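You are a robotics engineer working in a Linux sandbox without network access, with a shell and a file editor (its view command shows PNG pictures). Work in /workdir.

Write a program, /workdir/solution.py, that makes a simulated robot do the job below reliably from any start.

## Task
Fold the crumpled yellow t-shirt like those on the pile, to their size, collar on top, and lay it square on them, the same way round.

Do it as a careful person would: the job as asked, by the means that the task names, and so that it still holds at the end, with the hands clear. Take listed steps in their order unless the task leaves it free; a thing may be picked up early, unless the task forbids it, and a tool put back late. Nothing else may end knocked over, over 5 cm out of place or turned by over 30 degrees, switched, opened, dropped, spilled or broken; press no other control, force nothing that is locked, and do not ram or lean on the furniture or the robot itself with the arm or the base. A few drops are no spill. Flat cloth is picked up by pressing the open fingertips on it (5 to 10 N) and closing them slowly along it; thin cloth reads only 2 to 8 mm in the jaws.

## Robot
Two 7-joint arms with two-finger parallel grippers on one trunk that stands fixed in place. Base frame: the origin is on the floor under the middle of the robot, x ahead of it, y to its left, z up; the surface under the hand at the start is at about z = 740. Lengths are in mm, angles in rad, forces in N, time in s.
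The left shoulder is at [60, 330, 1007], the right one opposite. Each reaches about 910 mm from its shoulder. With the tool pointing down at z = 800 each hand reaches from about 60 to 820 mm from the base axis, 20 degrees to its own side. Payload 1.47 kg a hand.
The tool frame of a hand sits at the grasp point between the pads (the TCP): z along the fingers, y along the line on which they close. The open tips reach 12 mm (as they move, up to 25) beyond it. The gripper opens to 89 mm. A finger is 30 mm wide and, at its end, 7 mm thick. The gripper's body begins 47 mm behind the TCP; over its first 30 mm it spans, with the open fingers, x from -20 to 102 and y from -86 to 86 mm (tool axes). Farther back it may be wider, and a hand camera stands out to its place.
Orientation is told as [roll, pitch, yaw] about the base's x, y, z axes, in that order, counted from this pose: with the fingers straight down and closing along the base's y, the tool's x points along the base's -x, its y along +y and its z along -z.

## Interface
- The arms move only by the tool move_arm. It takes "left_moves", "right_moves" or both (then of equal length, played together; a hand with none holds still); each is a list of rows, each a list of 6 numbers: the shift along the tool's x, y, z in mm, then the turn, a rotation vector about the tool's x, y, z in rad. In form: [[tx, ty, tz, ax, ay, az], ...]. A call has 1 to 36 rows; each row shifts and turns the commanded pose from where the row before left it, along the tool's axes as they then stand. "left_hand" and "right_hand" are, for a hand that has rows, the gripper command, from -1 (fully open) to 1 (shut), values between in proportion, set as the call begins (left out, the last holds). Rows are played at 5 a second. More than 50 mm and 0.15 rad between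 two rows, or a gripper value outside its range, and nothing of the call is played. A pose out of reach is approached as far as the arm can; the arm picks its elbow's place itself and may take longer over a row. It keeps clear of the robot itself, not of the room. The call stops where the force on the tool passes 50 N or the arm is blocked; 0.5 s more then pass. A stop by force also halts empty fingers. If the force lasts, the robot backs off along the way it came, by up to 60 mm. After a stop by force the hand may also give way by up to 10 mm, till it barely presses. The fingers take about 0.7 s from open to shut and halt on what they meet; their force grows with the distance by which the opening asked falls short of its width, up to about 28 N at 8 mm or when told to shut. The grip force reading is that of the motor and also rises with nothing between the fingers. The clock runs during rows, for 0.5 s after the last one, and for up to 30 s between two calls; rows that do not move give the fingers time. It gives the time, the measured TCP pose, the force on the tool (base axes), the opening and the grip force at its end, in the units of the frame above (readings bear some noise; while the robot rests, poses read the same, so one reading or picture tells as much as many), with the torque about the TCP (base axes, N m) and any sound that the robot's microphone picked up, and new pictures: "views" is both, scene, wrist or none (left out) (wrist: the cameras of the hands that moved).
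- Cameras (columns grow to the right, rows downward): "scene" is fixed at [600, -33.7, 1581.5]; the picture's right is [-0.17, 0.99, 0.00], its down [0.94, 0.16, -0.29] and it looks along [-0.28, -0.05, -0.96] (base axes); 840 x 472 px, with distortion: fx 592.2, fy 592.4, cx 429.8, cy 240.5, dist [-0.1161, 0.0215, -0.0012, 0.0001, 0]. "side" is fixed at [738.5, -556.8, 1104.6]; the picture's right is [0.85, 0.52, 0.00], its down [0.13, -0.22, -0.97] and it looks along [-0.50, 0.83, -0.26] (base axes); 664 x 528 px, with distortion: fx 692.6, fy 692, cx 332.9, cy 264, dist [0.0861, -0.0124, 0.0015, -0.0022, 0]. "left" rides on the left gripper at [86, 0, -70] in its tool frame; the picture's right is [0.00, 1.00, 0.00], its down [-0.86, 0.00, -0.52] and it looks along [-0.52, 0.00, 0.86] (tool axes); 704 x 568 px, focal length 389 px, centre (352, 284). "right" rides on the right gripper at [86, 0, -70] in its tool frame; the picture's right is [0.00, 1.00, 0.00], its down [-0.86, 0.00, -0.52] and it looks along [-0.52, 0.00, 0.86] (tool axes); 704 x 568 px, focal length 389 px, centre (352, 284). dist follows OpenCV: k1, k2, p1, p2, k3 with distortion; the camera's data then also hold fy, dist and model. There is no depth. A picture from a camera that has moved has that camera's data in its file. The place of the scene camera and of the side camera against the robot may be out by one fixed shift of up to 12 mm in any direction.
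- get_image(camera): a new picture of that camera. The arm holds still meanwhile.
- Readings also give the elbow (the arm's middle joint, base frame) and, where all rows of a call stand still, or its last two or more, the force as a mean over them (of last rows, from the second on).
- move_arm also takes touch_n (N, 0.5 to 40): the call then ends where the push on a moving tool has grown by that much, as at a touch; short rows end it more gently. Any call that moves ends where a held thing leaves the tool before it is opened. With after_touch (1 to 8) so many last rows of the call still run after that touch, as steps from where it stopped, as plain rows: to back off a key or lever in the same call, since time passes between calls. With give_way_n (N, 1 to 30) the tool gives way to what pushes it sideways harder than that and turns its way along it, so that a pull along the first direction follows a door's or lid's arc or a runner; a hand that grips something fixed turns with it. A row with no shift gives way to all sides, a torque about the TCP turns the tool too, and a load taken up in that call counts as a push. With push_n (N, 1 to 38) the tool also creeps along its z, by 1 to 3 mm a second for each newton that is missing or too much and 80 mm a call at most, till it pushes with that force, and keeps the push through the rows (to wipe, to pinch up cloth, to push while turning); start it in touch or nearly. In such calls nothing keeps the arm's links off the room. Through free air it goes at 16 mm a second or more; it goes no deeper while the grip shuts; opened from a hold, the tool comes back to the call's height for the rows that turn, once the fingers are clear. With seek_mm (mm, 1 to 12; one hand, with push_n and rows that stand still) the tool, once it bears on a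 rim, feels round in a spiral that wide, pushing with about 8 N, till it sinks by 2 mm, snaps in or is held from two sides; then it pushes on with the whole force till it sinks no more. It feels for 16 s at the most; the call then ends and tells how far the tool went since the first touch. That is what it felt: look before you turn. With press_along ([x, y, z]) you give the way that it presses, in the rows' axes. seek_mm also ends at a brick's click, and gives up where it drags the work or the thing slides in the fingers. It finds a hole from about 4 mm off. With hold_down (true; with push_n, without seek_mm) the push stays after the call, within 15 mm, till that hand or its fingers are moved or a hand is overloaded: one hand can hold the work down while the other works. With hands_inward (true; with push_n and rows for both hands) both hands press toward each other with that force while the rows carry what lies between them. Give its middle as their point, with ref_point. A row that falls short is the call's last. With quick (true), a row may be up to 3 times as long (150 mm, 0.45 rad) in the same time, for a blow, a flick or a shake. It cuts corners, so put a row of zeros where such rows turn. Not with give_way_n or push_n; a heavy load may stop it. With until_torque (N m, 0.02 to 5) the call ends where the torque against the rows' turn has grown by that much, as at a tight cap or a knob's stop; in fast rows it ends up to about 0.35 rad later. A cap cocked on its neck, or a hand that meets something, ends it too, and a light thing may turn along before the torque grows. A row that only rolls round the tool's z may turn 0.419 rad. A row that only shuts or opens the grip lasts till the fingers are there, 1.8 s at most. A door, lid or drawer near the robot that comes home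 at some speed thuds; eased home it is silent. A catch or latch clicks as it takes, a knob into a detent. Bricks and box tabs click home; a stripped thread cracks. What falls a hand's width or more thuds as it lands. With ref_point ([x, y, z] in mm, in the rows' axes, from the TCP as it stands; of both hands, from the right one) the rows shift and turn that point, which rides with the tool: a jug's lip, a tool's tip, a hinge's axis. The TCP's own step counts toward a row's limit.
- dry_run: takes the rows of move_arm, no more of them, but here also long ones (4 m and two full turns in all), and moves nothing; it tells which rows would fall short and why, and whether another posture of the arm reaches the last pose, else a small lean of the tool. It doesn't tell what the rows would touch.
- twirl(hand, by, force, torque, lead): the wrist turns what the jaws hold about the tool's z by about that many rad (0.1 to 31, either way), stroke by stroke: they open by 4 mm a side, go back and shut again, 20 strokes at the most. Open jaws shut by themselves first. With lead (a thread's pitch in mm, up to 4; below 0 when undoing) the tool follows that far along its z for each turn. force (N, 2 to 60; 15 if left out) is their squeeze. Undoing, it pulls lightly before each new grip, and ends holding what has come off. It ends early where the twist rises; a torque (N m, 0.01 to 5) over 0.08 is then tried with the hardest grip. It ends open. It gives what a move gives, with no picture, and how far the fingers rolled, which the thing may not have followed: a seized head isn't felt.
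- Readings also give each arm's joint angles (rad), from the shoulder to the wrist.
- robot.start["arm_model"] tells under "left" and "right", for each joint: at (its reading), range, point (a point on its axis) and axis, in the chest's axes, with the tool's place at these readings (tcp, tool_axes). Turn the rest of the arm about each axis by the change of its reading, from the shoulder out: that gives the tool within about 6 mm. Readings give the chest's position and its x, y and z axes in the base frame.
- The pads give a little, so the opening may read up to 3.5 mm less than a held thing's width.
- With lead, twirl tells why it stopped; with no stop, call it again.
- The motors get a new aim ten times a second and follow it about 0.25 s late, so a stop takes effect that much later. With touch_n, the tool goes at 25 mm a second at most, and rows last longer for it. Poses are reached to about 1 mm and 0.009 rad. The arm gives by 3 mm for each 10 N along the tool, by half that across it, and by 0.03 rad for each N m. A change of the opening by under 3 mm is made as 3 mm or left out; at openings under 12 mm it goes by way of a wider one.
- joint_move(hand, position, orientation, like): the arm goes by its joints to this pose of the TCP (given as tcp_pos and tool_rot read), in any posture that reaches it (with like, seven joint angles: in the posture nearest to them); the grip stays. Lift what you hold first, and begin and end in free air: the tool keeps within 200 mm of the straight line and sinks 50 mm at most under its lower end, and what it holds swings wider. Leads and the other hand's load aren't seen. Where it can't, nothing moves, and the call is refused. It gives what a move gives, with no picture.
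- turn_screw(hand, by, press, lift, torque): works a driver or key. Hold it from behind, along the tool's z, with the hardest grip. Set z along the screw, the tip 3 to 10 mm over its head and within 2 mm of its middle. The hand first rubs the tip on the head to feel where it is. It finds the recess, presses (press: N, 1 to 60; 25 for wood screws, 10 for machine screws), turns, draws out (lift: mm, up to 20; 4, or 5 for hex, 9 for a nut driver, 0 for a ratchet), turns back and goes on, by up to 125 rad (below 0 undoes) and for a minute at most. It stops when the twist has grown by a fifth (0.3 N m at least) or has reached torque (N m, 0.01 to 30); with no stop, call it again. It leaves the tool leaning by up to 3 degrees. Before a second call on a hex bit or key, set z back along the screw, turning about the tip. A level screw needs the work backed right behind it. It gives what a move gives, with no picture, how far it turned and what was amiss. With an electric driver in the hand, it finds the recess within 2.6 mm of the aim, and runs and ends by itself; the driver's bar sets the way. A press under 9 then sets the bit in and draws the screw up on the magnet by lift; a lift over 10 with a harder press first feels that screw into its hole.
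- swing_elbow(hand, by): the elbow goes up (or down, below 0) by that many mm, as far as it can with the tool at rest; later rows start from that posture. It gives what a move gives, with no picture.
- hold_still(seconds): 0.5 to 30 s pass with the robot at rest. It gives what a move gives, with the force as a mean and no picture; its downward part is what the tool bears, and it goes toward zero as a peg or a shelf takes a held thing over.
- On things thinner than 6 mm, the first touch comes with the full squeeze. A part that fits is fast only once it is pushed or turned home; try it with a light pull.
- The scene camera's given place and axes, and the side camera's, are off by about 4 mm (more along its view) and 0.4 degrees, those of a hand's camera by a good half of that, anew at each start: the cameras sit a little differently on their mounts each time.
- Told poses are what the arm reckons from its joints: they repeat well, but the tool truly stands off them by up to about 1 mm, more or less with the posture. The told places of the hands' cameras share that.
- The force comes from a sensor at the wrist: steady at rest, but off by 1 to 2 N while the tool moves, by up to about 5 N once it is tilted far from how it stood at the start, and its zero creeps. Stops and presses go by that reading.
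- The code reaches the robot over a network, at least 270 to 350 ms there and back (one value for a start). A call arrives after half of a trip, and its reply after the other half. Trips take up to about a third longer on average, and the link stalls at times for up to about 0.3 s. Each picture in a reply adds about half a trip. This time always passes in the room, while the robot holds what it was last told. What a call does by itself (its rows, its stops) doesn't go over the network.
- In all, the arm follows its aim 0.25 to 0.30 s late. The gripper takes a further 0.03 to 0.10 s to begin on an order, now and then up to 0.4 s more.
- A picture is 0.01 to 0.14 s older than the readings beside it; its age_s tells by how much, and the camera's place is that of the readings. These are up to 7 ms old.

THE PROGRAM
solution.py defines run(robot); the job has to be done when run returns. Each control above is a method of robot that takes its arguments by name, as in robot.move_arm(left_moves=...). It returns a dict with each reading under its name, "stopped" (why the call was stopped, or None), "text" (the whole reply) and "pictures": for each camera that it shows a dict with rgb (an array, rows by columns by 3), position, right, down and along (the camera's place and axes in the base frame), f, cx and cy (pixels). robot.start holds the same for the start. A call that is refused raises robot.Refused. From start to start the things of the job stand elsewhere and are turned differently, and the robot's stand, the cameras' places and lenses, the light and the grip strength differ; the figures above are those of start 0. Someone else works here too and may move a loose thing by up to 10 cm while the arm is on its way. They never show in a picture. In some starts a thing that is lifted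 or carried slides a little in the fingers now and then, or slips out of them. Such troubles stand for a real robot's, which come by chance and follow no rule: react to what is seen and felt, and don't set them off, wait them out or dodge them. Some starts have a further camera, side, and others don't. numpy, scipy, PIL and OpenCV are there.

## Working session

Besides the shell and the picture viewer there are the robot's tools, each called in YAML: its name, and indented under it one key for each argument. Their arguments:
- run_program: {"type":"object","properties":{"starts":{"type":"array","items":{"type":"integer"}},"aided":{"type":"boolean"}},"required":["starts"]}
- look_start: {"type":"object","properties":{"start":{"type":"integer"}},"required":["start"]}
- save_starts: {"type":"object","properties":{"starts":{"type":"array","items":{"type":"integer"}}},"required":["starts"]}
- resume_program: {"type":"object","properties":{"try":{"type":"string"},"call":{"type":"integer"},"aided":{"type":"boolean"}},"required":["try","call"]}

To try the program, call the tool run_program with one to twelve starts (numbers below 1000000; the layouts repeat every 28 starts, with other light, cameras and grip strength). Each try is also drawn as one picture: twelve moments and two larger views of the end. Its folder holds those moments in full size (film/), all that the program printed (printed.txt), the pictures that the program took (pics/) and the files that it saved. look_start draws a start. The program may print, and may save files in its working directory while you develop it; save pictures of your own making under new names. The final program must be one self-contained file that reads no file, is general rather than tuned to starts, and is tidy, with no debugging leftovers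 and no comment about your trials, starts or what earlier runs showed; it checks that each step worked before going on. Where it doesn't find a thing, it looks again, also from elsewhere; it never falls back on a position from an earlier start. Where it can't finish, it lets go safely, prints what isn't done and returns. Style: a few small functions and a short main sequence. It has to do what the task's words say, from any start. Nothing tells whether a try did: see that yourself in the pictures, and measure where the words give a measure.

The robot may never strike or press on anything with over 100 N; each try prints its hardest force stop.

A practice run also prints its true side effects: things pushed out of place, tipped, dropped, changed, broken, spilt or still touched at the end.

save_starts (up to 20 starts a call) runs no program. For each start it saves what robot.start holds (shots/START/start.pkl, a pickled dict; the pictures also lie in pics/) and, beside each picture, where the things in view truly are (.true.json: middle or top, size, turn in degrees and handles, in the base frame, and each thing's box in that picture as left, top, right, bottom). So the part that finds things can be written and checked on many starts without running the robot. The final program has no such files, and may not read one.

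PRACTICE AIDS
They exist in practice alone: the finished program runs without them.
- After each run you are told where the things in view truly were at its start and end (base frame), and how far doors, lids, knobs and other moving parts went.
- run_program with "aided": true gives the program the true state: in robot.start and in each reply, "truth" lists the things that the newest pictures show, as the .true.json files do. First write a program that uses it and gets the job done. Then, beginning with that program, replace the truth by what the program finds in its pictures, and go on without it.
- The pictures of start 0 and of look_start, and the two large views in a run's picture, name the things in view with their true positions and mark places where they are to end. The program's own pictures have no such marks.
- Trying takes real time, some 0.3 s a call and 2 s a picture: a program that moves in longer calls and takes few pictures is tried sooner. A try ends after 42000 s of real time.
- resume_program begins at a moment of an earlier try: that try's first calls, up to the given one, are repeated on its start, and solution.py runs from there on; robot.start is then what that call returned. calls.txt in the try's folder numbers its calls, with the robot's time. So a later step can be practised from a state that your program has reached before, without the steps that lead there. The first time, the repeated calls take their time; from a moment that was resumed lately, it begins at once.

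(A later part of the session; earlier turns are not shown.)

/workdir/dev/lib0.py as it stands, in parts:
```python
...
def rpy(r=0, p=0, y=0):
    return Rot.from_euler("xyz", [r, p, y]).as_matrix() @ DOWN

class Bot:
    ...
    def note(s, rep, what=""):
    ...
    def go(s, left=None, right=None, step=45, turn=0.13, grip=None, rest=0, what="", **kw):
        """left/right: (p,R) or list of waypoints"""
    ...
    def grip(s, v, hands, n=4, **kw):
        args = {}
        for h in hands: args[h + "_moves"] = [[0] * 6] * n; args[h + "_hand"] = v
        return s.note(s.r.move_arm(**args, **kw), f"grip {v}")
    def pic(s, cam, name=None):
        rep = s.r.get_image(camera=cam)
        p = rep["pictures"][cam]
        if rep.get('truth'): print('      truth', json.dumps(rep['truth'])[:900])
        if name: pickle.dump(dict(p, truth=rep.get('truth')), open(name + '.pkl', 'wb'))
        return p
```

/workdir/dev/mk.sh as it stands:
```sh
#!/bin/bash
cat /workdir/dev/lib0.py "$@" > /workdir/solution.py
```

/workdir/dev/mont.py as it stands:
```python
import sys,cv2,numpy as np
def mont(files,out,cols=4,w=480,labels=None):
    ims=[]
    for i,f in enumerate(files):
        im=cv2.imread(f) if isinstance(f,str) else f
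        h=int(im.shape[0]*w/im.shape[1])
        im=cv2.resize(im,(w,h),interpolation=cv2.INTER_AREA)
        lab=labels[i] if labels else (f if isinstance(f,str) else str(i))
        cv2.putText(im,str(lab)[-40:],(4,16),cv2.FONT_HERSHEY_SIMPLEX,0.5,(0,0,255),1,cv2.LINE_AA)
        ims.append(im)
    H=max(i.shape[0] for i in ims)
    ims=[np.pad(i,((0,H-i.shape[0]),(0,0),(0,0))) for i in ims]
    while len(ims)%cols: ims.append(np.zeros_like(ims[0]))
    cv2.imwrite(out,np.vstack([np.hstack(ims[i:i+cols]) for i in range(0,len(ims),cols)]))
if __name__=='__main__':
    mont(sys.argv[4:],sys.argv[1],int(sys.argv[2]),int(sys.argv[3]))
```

```bash
cd /workdir; ls -R runs/003_start0; cut -c1-330 runs/003_start0/printed.txt; cat runs/003_start0/calls.txt
```

```text
runs/003_start0:
calls.txt
film
film.png
pics
printed.txt
solution.py

runs/003_start0/film:
00_0s.png
01_0s.png
02_5s.png
03_5s.png
04_11s.png
05_11s.png
06_13s.png
07_13s.png
08_17s.png
09_17s.png
10_19s.png
11_19s.png

runs/003_start0/pics:
000_left.json
000_left.png
000_right.json
000_right.png
000_scene.json
000_scene.png
000_side.json
000_side.png
001_left.json
001_left.png
001_right.json
001_right.png
007_left.json
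007_left.png
007_scene.json
007_scene.png
008_left.json
008_left.png
008_scene.json
008_scene.png
009_side.json
009_side.png
010_right.json
010_right.png
/workdir/runs/003_start0 ['Refused', 'start']
[{'name': 'yellow t-shirt', 'centre': [562.0, -3.0, 766.0], 'corners': [[671.0, 47.0, 743.0], [528.0, 142.0, 748.0], [443.0, -54.0, 745.0], [587.0, -135.0, 770.0]], 'top_z': 820.0, 'own_corners': [[510.0, -34.0, 746.0], [530.0, 16.0, 742.0], [576.0, -35.0, 741.0], [540.0, 141.0, 747.0]], 'lies_open': 0.2, 'neck': [596.0, 40.0, 7
[1] look t=2.2 real=2 stop=None | l [420.0, 200.5, 1250.1] [-0.002, 0.398, 0.005] F[-0.4, 0.2, -0.1] o88.9 g0.0 | r [419.4, -249.1, 1250.6] [-0.005, 0.398, -0.004] F[-0.1, 0.6, 0.1] o88.9 g0.0
      left joints allow a turn about the tool's z of: [0.175, -6.109] / right joints allow a turn about the tool's z of: [6.283, 0.0]
      truth [{"name": "yellow t-shirt", "centre": [562.0, -3.0, 766.0], "corners": [[671.0, 47.0, 743.0], [528.0, 142.0, 748.0], [443.0, -54.0, 745.0], [587.0, -135.0, 770.0]], "top_z": 820.0, "own_corners": [[510.0, -34.0, 746.0], [530.0, 16.0, 742.0], [576.0, -35.0, 741.0], [540.0, 141.0, 747.0]], "lies_open": 0.2, "neck": [59
[2] above t=5.5 real=5 stop=None | l [568.8, 20.0, 899.9] [0.002, 0.004, -0.004] F[0.4, -0.1, 0.0] o88.9 g0.1 | r [421.2, -350.4, 1198.9] [0.005, -0.002, 0.004] F[0.1, 0.5, 0.3] o88.9 g0.1
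      left joints allow a turn about the tool's z of: [0.349, -6.283] / right joints allow a turn about the tool's z of: [6.283, -1.047]
      truth [{"name": "yellow t-shirt", "centre": [562.0, -3.0, 766.0], "corners": [[671.0, 47.0, 743.0], [528.0, 142.0, 748.0], [443.0, -54.0, 745.0], [587.0, -135.0, 770.0]], "top_z": 820.0, "own_corners": [[510.0, -34.0, 746.0], [530.0, 16.0, 742.0], [576.0, -35.0, 741.0], [540.0, 141.0, 747.0]], "lies_open": 0.2, "neck": [59
[3] down t=7.5 real=16 stop=None | l [568.9, 20.4, 789.8] [0.002, -0.002, -0.001] F[0.0, 0.0, 0.9] o88.9 g0.1 | r [420.9, -350.9, 1199.1] [0.005, 0.0, 0.004] F[0.0, 0.3, 0.0] o88.9 g0.0
      left joints allow a turn about the tool's z of: [1.047, -6.283]
      truth [{"name": "yellow t-shirt", "centre": [561.0, -4.0, 760.0], "corners": [[671.0, 47.0, 745.0], [525.0, 141.0, 748.0], [443.0, -57.0, 745.0], [584.0, -133.0, 771.0]], "top_z": 809.0, "own_corners": [[509.0, -34.0, 746.0], [530.0, 16.0, 742.0], [576.0, -35.0, 741.0], [537.0, 140.0, 748.0]], "lies_open": 0.21, "neck": [5
[4] grip 1 t=11.4 real=82 stop=None | l [570.0, 19.7, 789.9] [0.0, -0.003, -0.001] F[-0.2, -0.5, 2.0] o9.6 g27.9 | r [420.9, -350.9, 1199.1] [0.005, 0.0, 0.004] F[0.0, 0.3, 0.1] o88.9 g0.1
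      left joints allow a turn about the tool's z of: [1.047, -6.283]
      truth [{"name": "yellow t-shirt", "centre": [560.0, 3.0, 760.0], "corners": [[672.0, 61.0, 743.0], [519.0, 143.0, 748.0], [444.0, -60.0, 746.0], [580.0, -90.0, 784.0]], "top_z": 820.0, "own_corners": [[508.0, -33.0, 746.0], [532.0, 16.0, 741.0], [576.0, -34.0, 741.0], [531.0, 143.0, 748.0]], "lies_open": 0.2, "neck": [599.
[5] lift t=13.5 real=115 stop=None | l [569.4, 20.6, 999.5] [0.0, -0.002, 0.001] F[0.0, -0.1, -1.1] o9.1 g27.1 | r [420.9, -350.9, 1199.1] [0.005, 0.0, 0.004] F[-0.1, 0.4, 0.0] o88.9 g0.1
      left joints allow a turn about the tool's z of: [0.349, -6.109]
      truth [{"name": "yellow t-shirt", "centre": [571.0, 22.0, 878.0], "corners": [[686.0, 15.0, 840.0], [554.0, 111.0, 861.0], [469.0, -2.0, 831.0], [554.0, -55.0, 866.0]], "top_z": 1008.0, "own_corners": [[514.0, 31.0, 762.0], [568.0, 34.0, 790.0], [596.0, -23.0, 745.0], [544.0, 73.0, 759.0]], "lies_open": 0.12, "neck": [623.
[6] lift t=17.0 real=161 stop=None | l [503.9, 47.9, 1378.3] [0.002, -0.569, -0.003] F[-0.1, 0.1, -0.6] o9.1 g27.5 | r [420.9, -350.9, 1199.0] [0.005, 0.0, 0.004] F[0.1, 0.4, -0.1] o88.9 g0.0
      left hand out of reach, approached as far as the arm can: row 10 (row 10: the arm is stretched; short by 22.0 mm and 0.035 rad) / left joints allow a turn about the tool's z of: [0.349, -5.76]
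      truth [{"name": "yellow t-shirt", "centre": [536.0, 48.0, 1262.0], "corners": [[646.0, 69.0, 1247.0], [540.0, 127.0, 1246.0], [444.0, 20.0, 1189.0], [520.0, -40.0, 1252.0]], "top_z": 1384.0, "own_corners": [[491.0, 52.0, 1123.0], [546.0, 32.0, 1165.0], [592.0, 13.0, 1143.0], [528.0, 80.0, 1144.0]], "lies_open": 0.12, "neck
      truth [{"name": "yellow t-shirt", "centre": [537.0, 49.0, 1262.0], "corners": [[646.0, 69.0, 1247.0], [540.0, 128.0, 1246.0], [446.0, 19.0, 1188.0], [521.0, -40.0, 1252.0]], "top_z": 1384.0, "own_corners": [[492.0, 53.0, 1123.0], [546.0, 32.0, 1165.0], [594.0, 13.0, 1143.0], [528.0, 82.0, 1144.0]], "lies_open": 0.12, "neck
      truth [{"name": "yellow t-shirt", "centre": [537.0, 49.0, 1262.0], "corners": [[646.0, 69.0, 1247.0], [540.0, 128.0, 1246.0], [446.0, 20.0, 1188.0], [521.0, -40.0, 1252.0]], "top_z": 1384.0, "own_corners": [[492.0, 53.0, 1123.0], [546.0, 33.0, 1165.0], [593.0, 14.0, 1143.0], [528.0, 82.0, 1144.0]], "lies_open": 0.12, "neck
1 2.2 s move_arm
2 5.5 s move_arm
3 7.5 s move_arm
4 11.4 s move_arm
5 13.5 s move_arm
6 17.0 s move_arm
7 17.7 s get_image
8 18.3 s get_image
```

View /workdir/runs/003_start0/film.png

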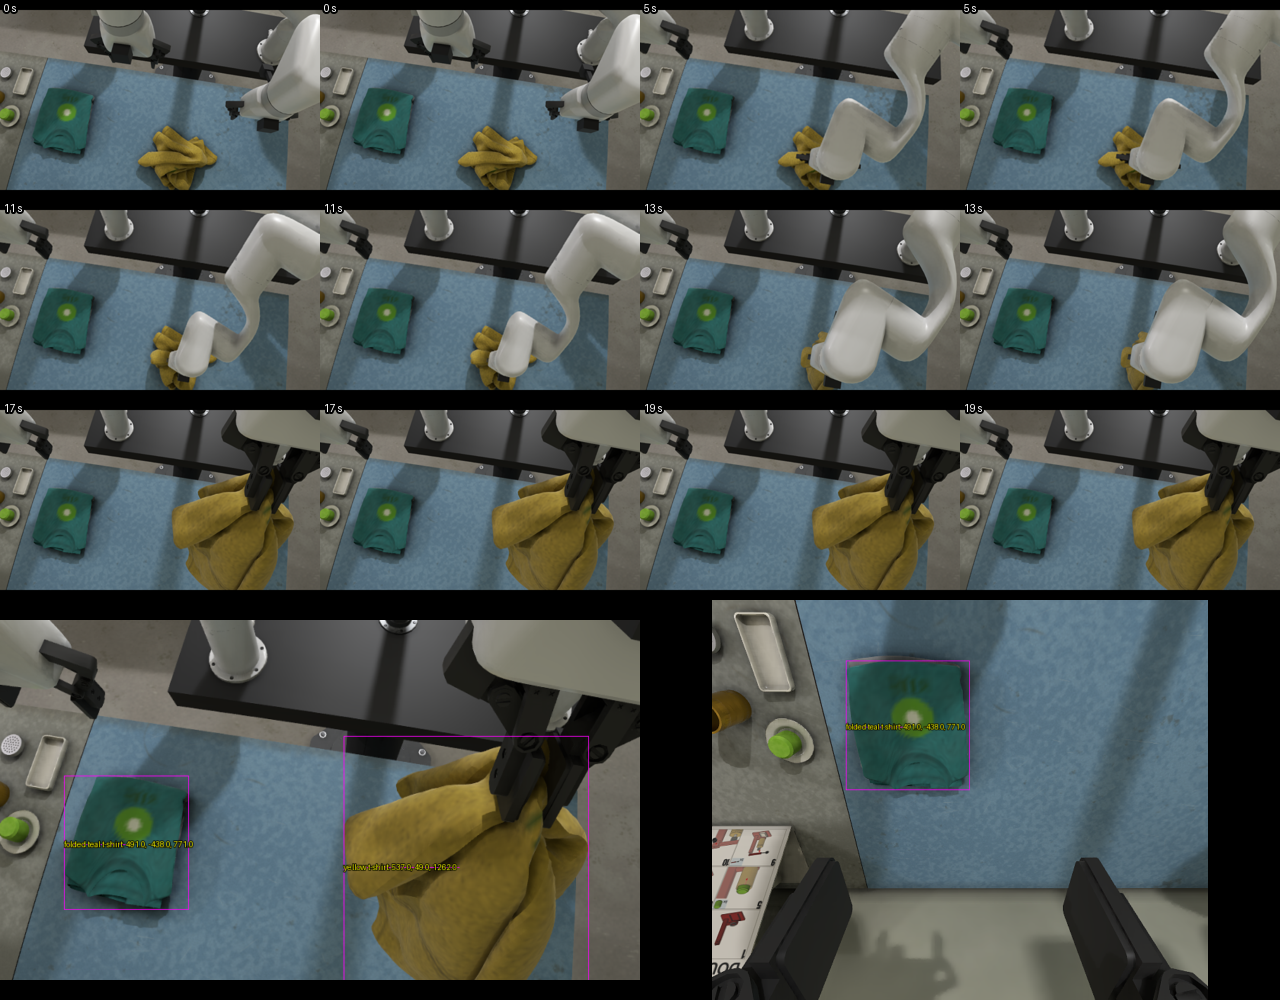

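```bash
cd /workdir && cat > dev/geo.py <<'E'
import numpy as np, cv2, json, pickle
def load(png):
    c=json.load(open(png[:-4]+'.json'))
    c={k:(np.array(v) if isinstance(v,list) else v) for k,v in c.items()}
    c['rgb']=cv2.imread(png)[:,:,::-1].copy(); return c
def project(c,P):
    d=np.asarray(P,float)-c['position']; z=d@c['along']
    zz=np.where(z>1,z,np.nan)
    x=d@c['right']/zz; y=d@c['down']/zz
    if 'dist' in c:
        k1,k2,p1,p2,k3=c['dist']; r=x*x+y*y; g=1+k1*r+k2*r*r+k3*r**3
        g=np.where(r<1.2,g,np.nan)
        x,y=x*g+2*p1*x*y+p2*(r+2*x*x), y*g+p1*(r+2*y*y)+2*p2*x*y
    return np.nan_to_num(np.stack([c['cx']+c['f']*x,c['cy']+c.get('fy',c['f'])*y],-1),nan=-99)
def ortho(c,z=742,x=(150,1100),y=(-800,600),s=1.0):
    # rows: x decreasing (far at top); cols: y decreasing (left at left)
    X,Y=np.meshgrid(np.arange(x[1],x[0],-s),np.arange(y[1],y[0],-s),indexing='ij')
    uv=project(c,np.stack([X,Y,np.full_like(X,z)],-1)).astype(np.float32)
    return cv2.remap(c['rgb'],uv[...,0],uv[...,1],cv2.INTER_LINEAR)
def grid(im,x,y,s=1.0,d=100):
    im=im.copy()
    for v in range(int(np.ceil(x[0]/d))*d,int(x[1]),d):
        r=int((x[1]-v)/s); cv2.line(im,(0,r),(12,r),(255,0,0),1); cv2.putText(im,str(v),(14,r+4),0,0.4,(255,0,0),1)
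        for w in range(int(np.ceil(y[0]/d))*d,int(y[1]),d): cv2.circle(im,(int((y[1]-w)/s),r),1,(255,0,0),-1)
    for w in range(int(np.ceil(y[0]/d))*d,int(y[1]),d):
        c=int((y[1]-w)/s); cv2.line(im,(c,0),(c,12),(255,0,0),1); cv2.putText(im,str(w),(c-12,24),0,0.4,(255,0,0),1)
    return im
E
cd dev && python3 -c "
from geo import *
x=(100,1100);y=(-900,600)
a=ortho(load('../runs/003_start0/pics/001_left.png'),740,x,y)
b=ortho(load('../runs/003_start0/pics/001_right.png'),740,x,y)
a[:,650:]=b[:,650:]
cv2.imwrite('/tmp/a.png',grid(a,x,y)[:,:,::-1])
"; cd ..; python3 dev/mont.py /tmp/b.png 3 640 runs/003_start0/pics/{001_left,001_right,007_left,008_left,009_side,010_right}.png
```

```text
(no output)
```

View /tmp/a.png

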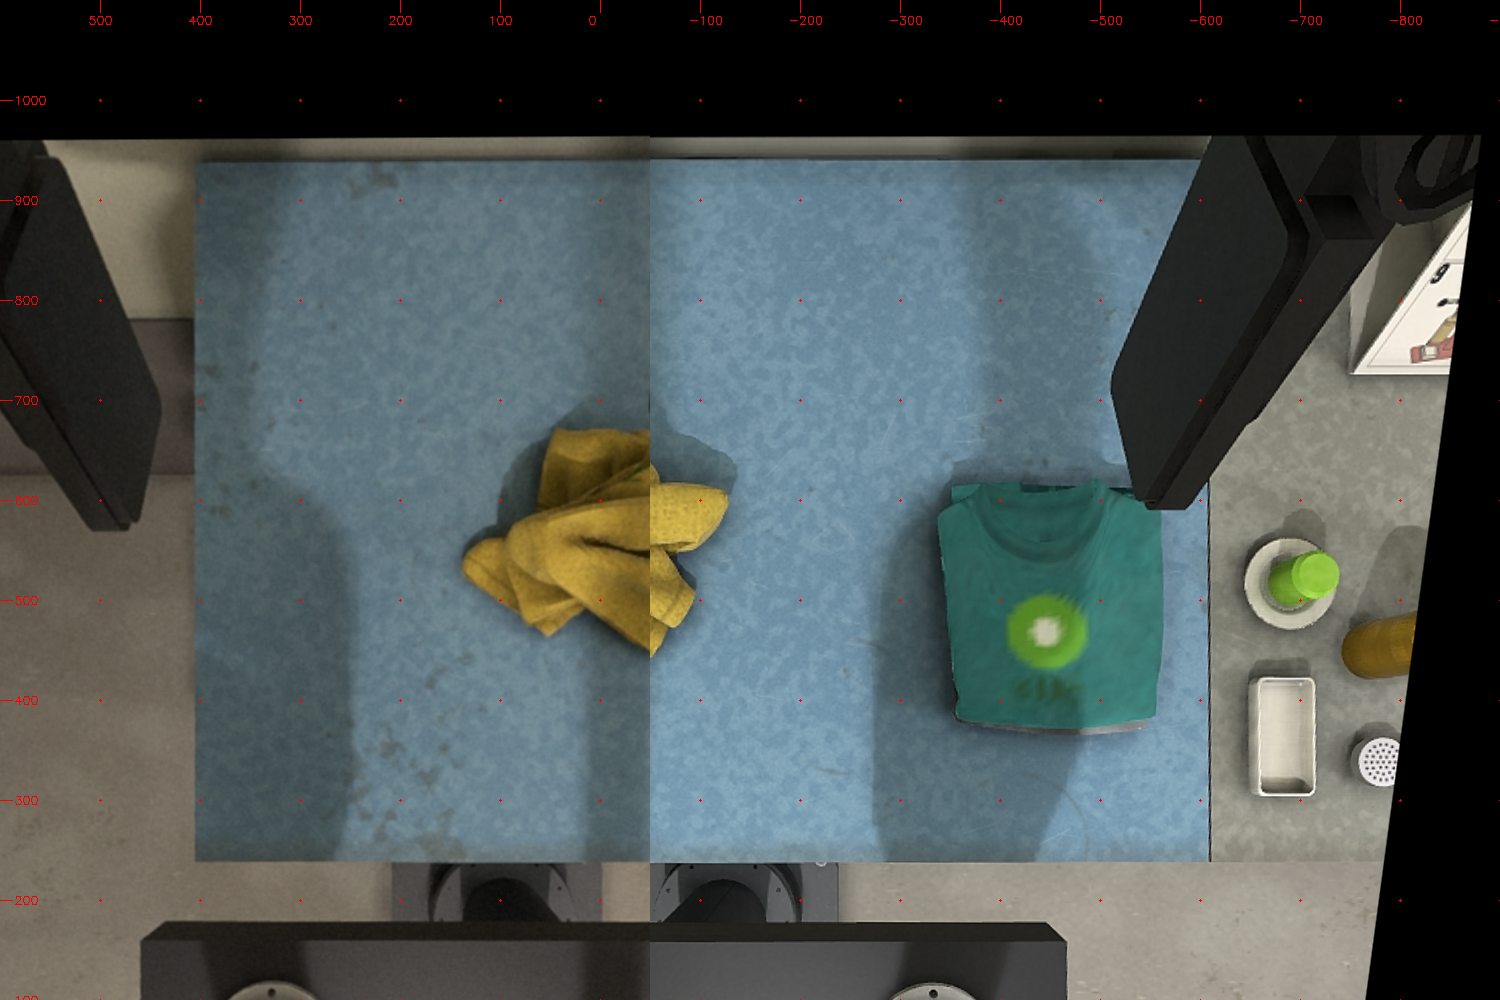

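View /tmp/b.png

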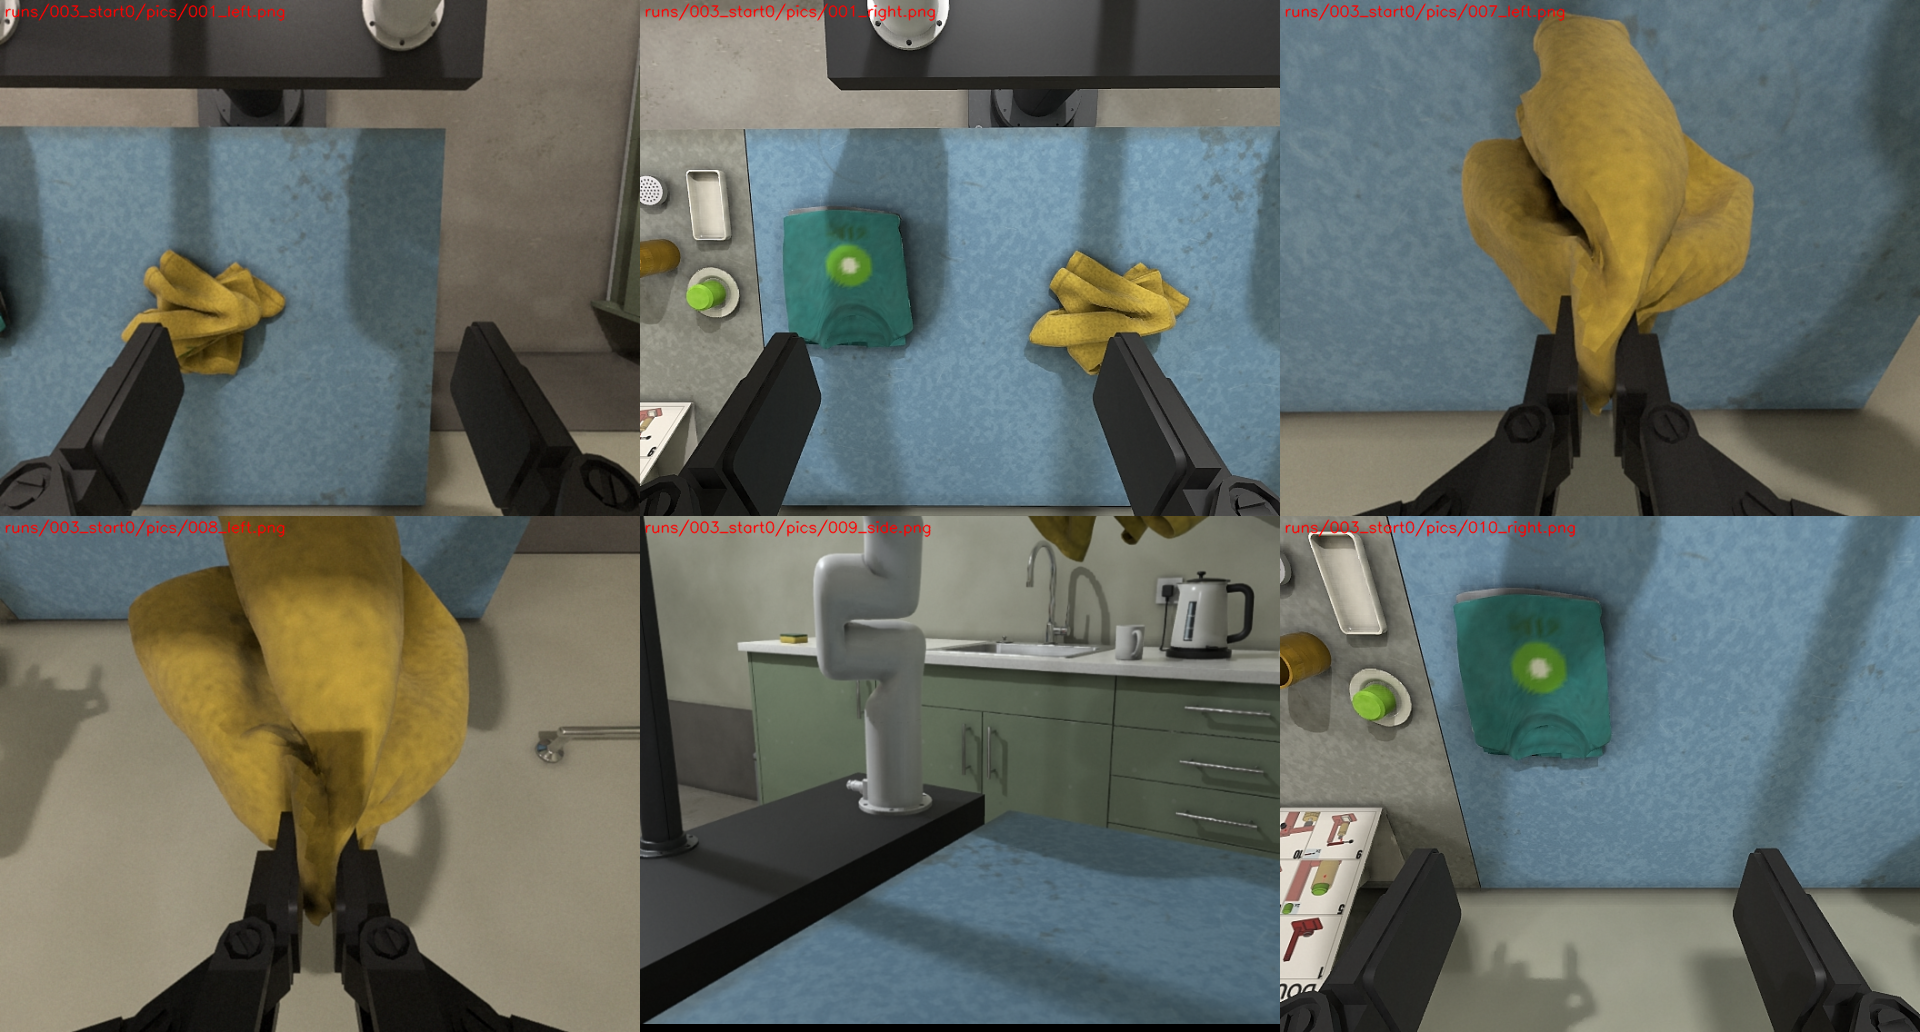

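```bash
cd /workdir
cat > dev/e2.py <<'E'
def run(robot):
    b = Bot(robot)
    y0 = robot.start['left_tcp_pos'][1]
    if abs(y0-161.6)<1:
        b.go(left=([330,280,800],rpy()), what='above')
        for v in (-1,-0.6,-0.3,0,0.2,0.4,0.6,0.8,1):
            b.go(left=([330,280,775],rpy()), grip=v, rest=4, what=f'open {v}')
            b.go(left=([330,280,740],rpy()), step=2, touch_n=4, what='touch')
            b.note(robot.hold_still(seconds=0.6),'hold')
        b.go(left=([330,280,775],rpy()), grip=0, rest=3)
        b.go(left=([330,280,766],rpy()), )
        b.grip(0,['left'],n=5,push_n=7)
        b.grip(1,['left'],n=3,push_n=7)
        b.go(left=([330,280,775],rpy()), grip=-1, rest=3)
        b.grip(-1,['left'],n=5,push_n=7)
        b.grip(1,['left'],n=3,push_n=7)
        b.go(left=([330,280,900],rpy()), grip=-1)
        print(robot.dry_run(left_moves=[[0,0,0,0,0,-1.5],[0,0,0,0,0,-1.5],[-600,0,0,0,0,0]]))
    else:
        t=[x for x in robot.start['truth'] if 'yellow' in x['name']][0]
        c=np.array(t['centre']); p=np.array(t['own_corners'][3]); d=(p-c)[:2]; d/=np.linalg.norm(d)
        q=p[:2]-18*d
        yaw=np.arctan2(d[1],d[0])%np.pi
        b.go(left=([*(q-[60,0]),900],rpy(0,0,0)), views='wrist')
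        b.go(left=([*q,790],rpy(0,0,yaw)), grip=0, views='wrist')
        b.go(left=([*q,768],rpy(0,0,yaw)))
        b.grip(0,['left'],n=3,push_n=7)
        b.grip(1,['left'],n=3,push_n=7)
        b.go(left=[([*q,900],rpy(0,0,yaw)),([480,q[1],1400],rpy(0,-1.1,0))],right=([400,q[1]-550,1100],rpy(0.9,0,0)), what='lift') if False else None
        b.go(left=[([*q,900],rpy(0,0,yaw)),([480,q[1],1400],rpy(0,-1.1,0))], what='lift')
        b.go(right=([400,q[1]-450,1050],rpy(0,0,0)@np.eye(3)), views='both')
        b.pic('side')
E
dev/mk.sh dev/e2.py
```

```text
(no output)
```

run_program:
  starts: [0,1,5,12]
  aided: true

```text
start 0: the program ran to its end; ended at 73 s after 37 calls; force stops 1, the hardest at 50 N; side effects: none; picture: runs/004_start0/film.png
truly, at the start (base frame, mm): yellow t-shirt middle [562.0, -3.0, 766.0], its own corners (two of the hem, then the upper outer ends) [[510.0, -34.0, 746.0], [530.0, 16.0, 742.0], [576.0, -35.0, 741.0], [540.0, 141.0, 747.0]], the middle of its top edge [596.0, 40.0, 742.0], 20% lying open
truly, at the end (base frame, mm): yellow t-shirt middle [562.0, -3.0, 766.0], its own corners (two of the hem, then the upper outer ends) [[510.0, -34.0, 746.0], [530.0, 16.0, 742.0], [576.0, -35.0, 741.0], [540.0, 141.0, 747.0]], the middle of its top edge [596.0, 40.0, 742.0], 20% lying open
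] F[0.2, 0.3, 0.2] o88.9 g0.0
      left joints allow a turn about the tool's z of: [0.873, -6.283] / stops so far: 1, the hardest at 50 N
      truth [{"name": "yellow t-shirt", "centre": [562.0, -3.0, 766.0], "corners": [[671.0, 47.0, 743.0], [528.0, 142.0, 748.0], [443.0, -54.0, 745.0], [587.0, -135.0, 770.0]], "top_z": 820.0, "own_corners": [[510.0, -34.0, 746.0], [530.0, 16.0, 742.0], [576.0, -35.0, 741.0], [540.0, 141.0, 747.0]], "lies_open": 0.2, "neck": [596.0, 40.0, 742.0]}]
[35] grip 1 t=69.6 real=52 stop=None | l [330.3, 279.4, 764.3] [-0.002, 0.0, -0.005] F[-3.4, -2.7, 7.8] o0.0 g23.0 | r [360.4, -151.7, 1095.5] [0.002, 0.0, 0.0] F[0.1, 0.4, 0.3] o88.9 g0.0
      left joints allow a turn about the tool's z of: [0.873, -6.283] / stops so far: 1, the hardest at 50 N
      truth [{"name": "yellow t-shirt", "centre": [562.0, -3.0, 766.0], "corners": [[671.0, 47.0, 743.0], [528.0, 142.0, 748.0], [443.0, -54.0, 745.0], [587.0, -135.0, 770.0]], "top_z": 820.0, "own_corners": [[510.0, -34.0, 746.0], [530.0, 16.0, 742.0], [576.0, -35.0, 741.0], [540.0, 141.0, 747.0]], "lies_open": 0.2, "neck": [596.0, 40.0, 742.0]}]
[36]  t=72.1 real=54 stop=None | l [331.0, 280.5, 898.7] [0.003, -0.002, 0.002] F[0.0, -0.1, -0.5] o88.9 g0.0 | r [360.5, -151.6, 1095.5] [0.002, 0.002, 0.0] F[0.3, 0.4, 0.4] o88.9 g0.0
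      left joints allow a turn about the tool's z of: [1.047, -6.283] / stops so far: 1, the hardest at 50 N
      truth [{"name": "yellow t-shirt", "centre": [562.0, -3.0, 766.0], "corners": [[671.0, 47.0, 743.0], [528.0, 142.0, 748.0], [443.0, -54.0, 745.0], [587.0, -135.0, 770.0]], "top_z": 820.0, "own_corners": [[510.0, -34.0, 746.0], [530.0, 16.0, 742.0], [576.0, -35.0, 741.0], [540.0, 141.0, 747.0]], "lies_open": 0.2, "neck": [596.0, 40.0, 742.0]}]
{'stopped': None, 'text': "left hand would fall short: row 3 (row 3: the arm would meet the robot's body; short by 449.0 mm and 0.0 rad; another posture of the arm reaches the last pose)", 'left hand would fall short': "row 3 (row 3: the arm would meet the robot's body; short by 449.0 mm and 0.0 rad; another posture of the arm reaches the last pose)", 'truth': [{'name': 'yellow t-shirt', 'centre': [562.0, -3.0, 766.0], 'corners': [[671.0, 47.0, 743.0], [528.0, 142.0, 748.0], [443.0, -54.0, 745.0], [587.0, -135.0, 770.0]], 'top_z': 820.0, 'own_corners': [[510.0, -34.0, 746.0], [530.0, 16.0, 742.0], [576.0, -35.0, 741.0], [540.0, 141.0, 747.0]], 'lies_open': 0.2, 'neck': [596.0, 40.0, 742.0]}], 'pictures': {}}

start 1: the program ran to its end; ended at 19 s after 8 calls; force stops 0; side effects: child tee is still touched; picture: runs/004_start1/film.png
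truly, at the start (base frame, mm): yellow t-shirt middle [471.0, 67.0, 766.0], its own corners (two of the hem, then the upper outer ends) [[419.0, 37.0, 746.0], [439.0, 87.0, 742.0], [485.0, 35.0, 741.0], [450.0, 211.0, 747.0]], the middle of its top edge [506.0, 110.0, 742.0], 20% lying open; folded teal t-shirt middle [491.0, -338.0, 771.0], turned -89.0 degrees; folded grey t-shirt middle [489.0, -346.0, 750.0], turned -91.0 degrees
truly, at the end (base frame, mm): yellow t-shirt middle [487.0, 193.0, 1087.0], its own corners (two of the hem, then the upper outer ends) [[451.0, 187.0, 999.0], [535.0, 197.0, 834.0], [449.0, 164.0, 881.0], [495.0, 193.0, 1411.0]], the middle of its top edge [556.0, 149.0, 1138.0], 13% lying open; folded teal t-shirt middle [491.0, -338.0, 771.0], turned -89.0 degrees; folded grey t-shirt middle [489.0, -346.0, 750.0], turned -91.0 degrees; catch dish middle [365.0, -570.0, 748.0], turned -90.0 degrees; dough roll middle [515.0, -580.0, 765.0], turned -90.0 degrees
.0, 835.0], [444.0, 178.0, 880.0], [496.0, 192.0, 1411.0]], "lies_open": 0.13, "neck": [544.0, 135.0, 1138.0]}, {"name": "folded teal t-shirt", "centre": [491.0, -338.0, 771.0], "size": [215.0, 244.0, 21.0], "yaw": -89.0, "tilt": 0, "foot_top_z": [761.0, 781.0]}, {"name": "folded grey t-shirt", "centre": [489.0, -346.0, 750.0], "size": [215.0, 244.0, 21.0], "yaw": -91.0, "tilt": 0, "foot_top_z": [738.0, 762.0]}]
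[7]  t=18.2 real=121 stop=None | l [479.1, 193.9, 1397.0] [0.005, -1.105, 0.0] F[-0.1, 0.2, -0.1] o3.3 g27.7 | r [400.4, -256.1, 1049.6] [0.0, 0.002, -0.002] F[0.2, -0.9, 0.5] o88.8 g0.0
      right joints allow a turn about the tool's z of: [6.283, -0.175]
      truth [{"name": "yellow t-shirt", "centre": [487.0, 192.0, 1087.0], "corners": [[592.0, 187.0, 906.0], [458.0, 287.0, 907.0], [373.0, 187.0, 918.0], [565.0, 134.0, 942.0]], "top_z": 1411.0, "own_corners": [[451.0, 185.0, 999.0], [533.0, 198.0, 834.0], [450.0, 161.0, 881.0], [495.0, 193.0, 1411.0]], "lies_open": 0.13, "neck": [558.0, 153.0, 1138.0]}, {"name": "folded teal t-shirt", "centre": [491.0, -338.0, 771.0], "size": [215.0, 244.0, 21.0], "yaw": -89.0, "tilt": 0, "foot_top_z": [761.0, 781.0]}, {"name": "folded grey t-shirt", "centre": [489.0, -346.0, 750.0], "size": [215.0, 244.0, 21.0], "yaw": -91.0, "tilt": 0, "foot_top_z": [738.0, 762.0]}, {"name": "catch dish", "centre": [365.0, -570.0, 748.0], "size": [56.0, 115.0, 17.0], "yaw": -90.0, "tilt": 0, "foot_top_z": [740.0, 757.0]}, {"name": "dough roll", "centre": [515.0, -580.0, 765.0], "size": [44.0, 43.0, 40.0], "yaw": -90.0, "tilt": 0
      truth [{"name": "yellow t-shirt", "centre": [487.0, 193.0, 1087.0], "corners": [[593.0, 188.0, 906.0], [458.0, 286.0, 907.0], [373.0, 187.0, 918.0], [565.0, 136.0, 942.0]], "top_z": 1411.0, "own_corners": [[451.0, 185.0, 999.0], [535.0, 200.0, 834.0], [450.0, 161.0, 881.0], [495.0, 193.0, 1411.0]], "lies_open": 0.13, "neck": [559.0, 153.0, 1138.0]}, {"name": "folded teal t-shirt", "centre": [491.0, -338.0, 771.0], "size": [215.0, 244.0, 21.0], "yaw": -89.0, "tilt": 0, "foot_top_z": [761.0, 781.0]}, {"name": "folded grey t-shirt", "centre": [489.0, -346.0, 750.0], "size": [215.0, 244.0, 21.0], "yaw": -91.0, "tilt": 0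, "foot_top_z": [738.0, 762.0]}, {"name": "catch dish", "centre": [365.0, -570.0, 748.0], "size": [56.0, 115.0, 17.0], "yaw": -90.0, "tilt": 0, "foot_top_z": [740.0, 757.0]}, {"name": "dough roll", "centre": [515.0, -580.0, 765.0], "size": [44.0, 43.0, 40.0], "yaw": -90.0, "tilt": 0

start 5: the program ran to its end; ended at 17 s after 8 calls; force stops 0; side effects: child tee is still touched; picture: runs/004_start5/film.png
truly, at the start (base frame, mm): yellow t-shirt middle [496.0, 166.0, 766.0], its own corners (two of the hem, then the upper outer ends) [[440.0, 145.0, 746.0], [469.0, 191.0, 742.0], [505.0, 132.0, 741.0], [501.0, 312.0, 747.0]], the middle of its top edge [538.0, 202.0, 742.0], 20% lying open; folded teal t-shirt middle [491.0, -338.0, 771.0], turned -89.0 degrees; folded grey t-shirt middle [489.0, -346.0, 750.0], turned -91.0 degrees
truly, at the end (base frame, mm): yellow t-shirt middle [487.0, 293.0, 1084.0], its own corners (two of the hem, then the upper outer ends) [[468.0, 286.0, 994.0], [533.0, 297.0, 830.0], [444.0, 270.0, 877.0], [496.0, 292.0, 1407.0]], the middle of its top edge [551.0, 242.0, 1133.0], 14% lying open; folded teal t-shirt middle [491.0, -338.0, 771.0], turned -89.0 degrees; folded grey t-shirt middle [489.0, -346.0, 750.0], turned -91.0 degrees
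=14.4 real=93 stop=None | l [480.2, 292.4, 1396.4] [0.01, -1.094, -0.007] F[0.0, -0.5, -1.2] o3.2 g27.6 | r [375.4, -111.9, 1074.7] [-0.002, 0.002, -0.002] F[0.0, 0.0, -0.3] o88.8 g0.0
      left joints allow a turn about the tool's z of: [0.524, -6.283]
      truth [{"name": "yellow t-shirt", "centre": [488.0, 295.0, 1083.0], "corners": [[600.0, 232.0, 937.0], [490.0, 395.0, 904.0], [374.0, 331.0, 915.0], [544.0, 217.0, 964.0]], "top_z": 1406.0, "own_corners": [[463.0, 294.0, 994.0], [534.0, 287.0, 829.0], [432.0, 279.0, 876.0], [497.0, 291.0, 1406.0]], "lies_open": 0.14, "neck": [540.0, 236.0, 1131.0]}, {"name": "folded teal t-shirt", "centre": [491.0, -338.0, 771.0], "size": [215.0, 244.0, 21.0], "yaw": -89.0, "tilt": 0, "foot_top_z": [761.0, 781.0]}, {"name": "folded grey t-shirt", "centre": [489.0, -346.0, 750.0], "size": [215.0, 244.0, 21.0], "yaw": -91.0, "tilt": 0, "foot_top_z": [738.0, 762.0]}]
[7]  t=15.7 real=107 stop=None | l [479.4, 293.4, 1397.0] [0.007, -1.097, -0.005] F[-0.1, -0.1, -0.4] o3.2 g28.2 | r [400.5, -156.0, 1049.7] [0.0, 0.003, 0.0] F[0.0, 0.4, -0.4] o88.8 g0.0
      right joints allow a turn about the tool's z of: [5.934, -0.524]
      truth [{"name": "yellow t-shirt", "centre": [488.0, 292.0, 1084.0], "corners": [[612.0, 285.0, 936.0], [425.0, 371.0, 925.0], [371.0, 264.0, 916.0], [573.0, 245.0, 965.0]], "top_z": 1407.0, "own_corners": [[470.0, 281.0, 994.0], [538.0, 310.0, 830.0], [451.0, 257.0, 877.0], [496.0, 292.0, 1407.0]], "lies_open": 0.14, "neck": [562.0, 258.0, 1134.0]}, {"name": "folded teal t-shirt", "centre": [491.0, -338.0, 771.0], "size": [215.0, 244.0, 21.0], "yaw": -89.0, "tilt": 0, "foot_top_z": [761.0, 781.0]}, {"name": "folded grey t-shirt", "centre": [489.0, -346.0, 750.0], "size": [215.0, 244.0, 21.0], "yaw": -91.0, "tilt":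 0, "foot_top_z": [738.0, 762.0]}]
      truth [{"name": "yellow t-shirt", "centre": [487.0, 293.0, 1084.0], "corners": [[607.0, 262.0, 936.0], [442.0, 387.0, 926.0], [370.0, 293.0, 915.0], [562.0, 230.0, 965.0]], "top_z": 1407.0, "own_corners": [[467.0, 285.0, 994.0], [533.0, 300.0, 830.0], [444.0, 265.0, 877.0], [496.0, 292.0, 1407.0]], "lies_open": 0.14, "neck": [554.0, 247.0, 1133.0]}, {"name": "folded teal t-shirt", "centre": [491.0, -338.0, 771.0], "size": [215.0, 244.0, 21.0], "yaw": -89.0, "tilt": 0, "foot_top_z": [761.0, 781.0]}, {"name": "folded grey t-shirt", "centre": [489.0, -346.0, 750.0], "size": [215.0, 244.0, 21.0], "yaw": -91.0, "tilt": 0, "foot_top_z": [738.0, 762.0]}]

start 12: the program ran to its end; ended at 19 s after 8 calls; force stops 0; side effects: child tee is still touched; picture: runs/004_start12/film.png
truly, at the start (base frame, mm): yellow t-shirt middle [484.0, 50.0, 766.0], its own corners (two of the hem, then the upper outer ends) [[433.0, 19.0, 746.0], [452.0, 69.0, 742.0], [499.0, 18.0, 741.0], [461.0, 194.0, 747.0]], the middle of its top edge [518.0, 94.0, 742.0], 20% lying open; folded teal t-shirt middle [441.0, -338.0, 771.0], turned -89.0 degrees
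truly, at the end (base frame, mm): yellow t-shirt middle [487.0, 175.0, 1085.0], its own corners (two of the hem, then the upper outer ends) [[452.0, 161.0, 995.0], [532.0, 193.0, 831.0], [457.0, 139.0, 879.0], [497.0, 176.0, 1408.0]], the middle of its top edge [564.0, 143.0, 1136.0], 13% lying open; folded teal t-shirt middle [441.0, -338.0, 771.0], turned -89.0 degrees; folded grey t-shirt middle [439.0, -346.0, 750.0], turned -91.0 degrees; dough roll middle [465.0, -580.0, 765.0], turned -90.0 degrees; catch dish middle [315.0, -570.0, 748.0], turned -90.0 degrees; dough saucer middle [465.0, -580.0, 746.0], turned -90.0 degrees
 136.0, 914.0], [481.0, 271.0, 904.0], [372.0, 199.0, 917.0], [549.0, 104.0, 939.0]], "top_z": 1408.0, "own_corners": [[453.0, 181.0, 995.0], [528.0, 166.0, 831.0], [445.0, 158.0, 878.0], [498.0, 176.0, 1408.0]], "lies_open": 0.13, "neck": [546.0, 118.0, 1135.0]}, {"name": "folded teal t-shirt", "centre": [441.0, -338.0, 771.0], "size": [215.0, 244.0, 21.0], "yaw": -89.0, "tilt": 0, "foot_top_z": [761.0, 781.0]}]
[7]  t=17.9 real=126 stop=None | l [479.4, 176.3, 1395.8] [-0.009, -1.101, 0.014] F[-0.2, 0.6, -0.2] o3.2 g23.5 | r [400.8, -273.0, 1050.1] [0.0, 0.0, 0.0] F[0.1, -0.2, -0.1] o88.8 g0.1
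      right joints allow a turn about the tool's z of: [6.283, -1.396]
      truth [{"name": "yellow t-shirt", "centre": [487.0, 176.0, 1085.0], "corners": [[600.0, 145.0, 936.0], [450.0, 266.0, 905.0], [371.0, 160.0, 917.0], [570.0, 123.0, 1080.0]], "top_z": 1408.0, "own_corners": [[452.0, 166.0, 995.0], [530.0, 186.0, 831.0], [454.0, 145.0, 879.0], [497.0, 176.0, 1408.0]], "lies_open": 0.13, "neck": [561.0, 135.0, 1136.0]}, {"name": "folded teal t-shirt", "centre": [441.0, -338.0, 771.0], "size": [215.0, 244.0, 21.0], "yaw": -89.0, "tilt": 0, "foot_top_z": [761.0, 781.0]}, {"name": "folded grey t-shirt", "centre": [439.0, -346.0, 750.0], "size": [215.0, 244.0, 21.0], "yaw": -91.0, "tilt": 0, "foot_top_z": [738.0, 762.0]}, {"name": "dough roll", "centre": [465.0, -580.0, 765.0], "size": [44.0, 43.0, 40.0], "yaw": -90.0, "tilt": 0, "foot_top_z": [745.0, 785.0]}, {"name": "catch dish", "centre": [315.0, -570.0, 748.0], "size": [56.0, 115.0, 17.0], "yaw": -90.0, "tilt": 
      truth [{"name": "yellow t-shirt", "centre": [486.0, 176.0, 1085.0], "corners": [[603.0, 160.0, 935.0], [448.0, 264.0, 900.0], [373.0, 144.0, 918.0], [570.0, 131.0, 1194.0]], "top_z": 1408.0, "own_corners": [[452.0, 160.0, 996.0], [531.0, 195.0, 831.0], [456.0, 139.0, 879.0], [497.0, 176.0, 1408.0]], "lies_open": 0.13, "neck": [564.0, 144.0, 1136.0]}, {"name": "folded teal t-shirt", "centre": [441.0, -338.0, 771.0], "size": [215.0, 244.0, 21.0], "yaw": -89.0, "tilt": 0, "foot_top_z": [761.0, 781.0]}, {"name": "folded grey t-shirt", "centre": [439.0, -346.0, 750.0], "size": [215.0, 244.0, 21.0], "yaw": -91.0, "tilt": 0, "foot_top_z": [738.0, 762.0]}, {"name": "dough roll", "centre": [465.0, -580.0, 765.0], "size": [44.0, 43.0, 40.0], "yaw": -90.0, "tilt": 0, "foot_top_z": [745.0, 785.0]}, {"name": "catch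 dish", "centre": [315.0, -570.0, 748.0], "size": [56.0, 115.0, 17.0], "yaw": -90.0, "tilt":
```

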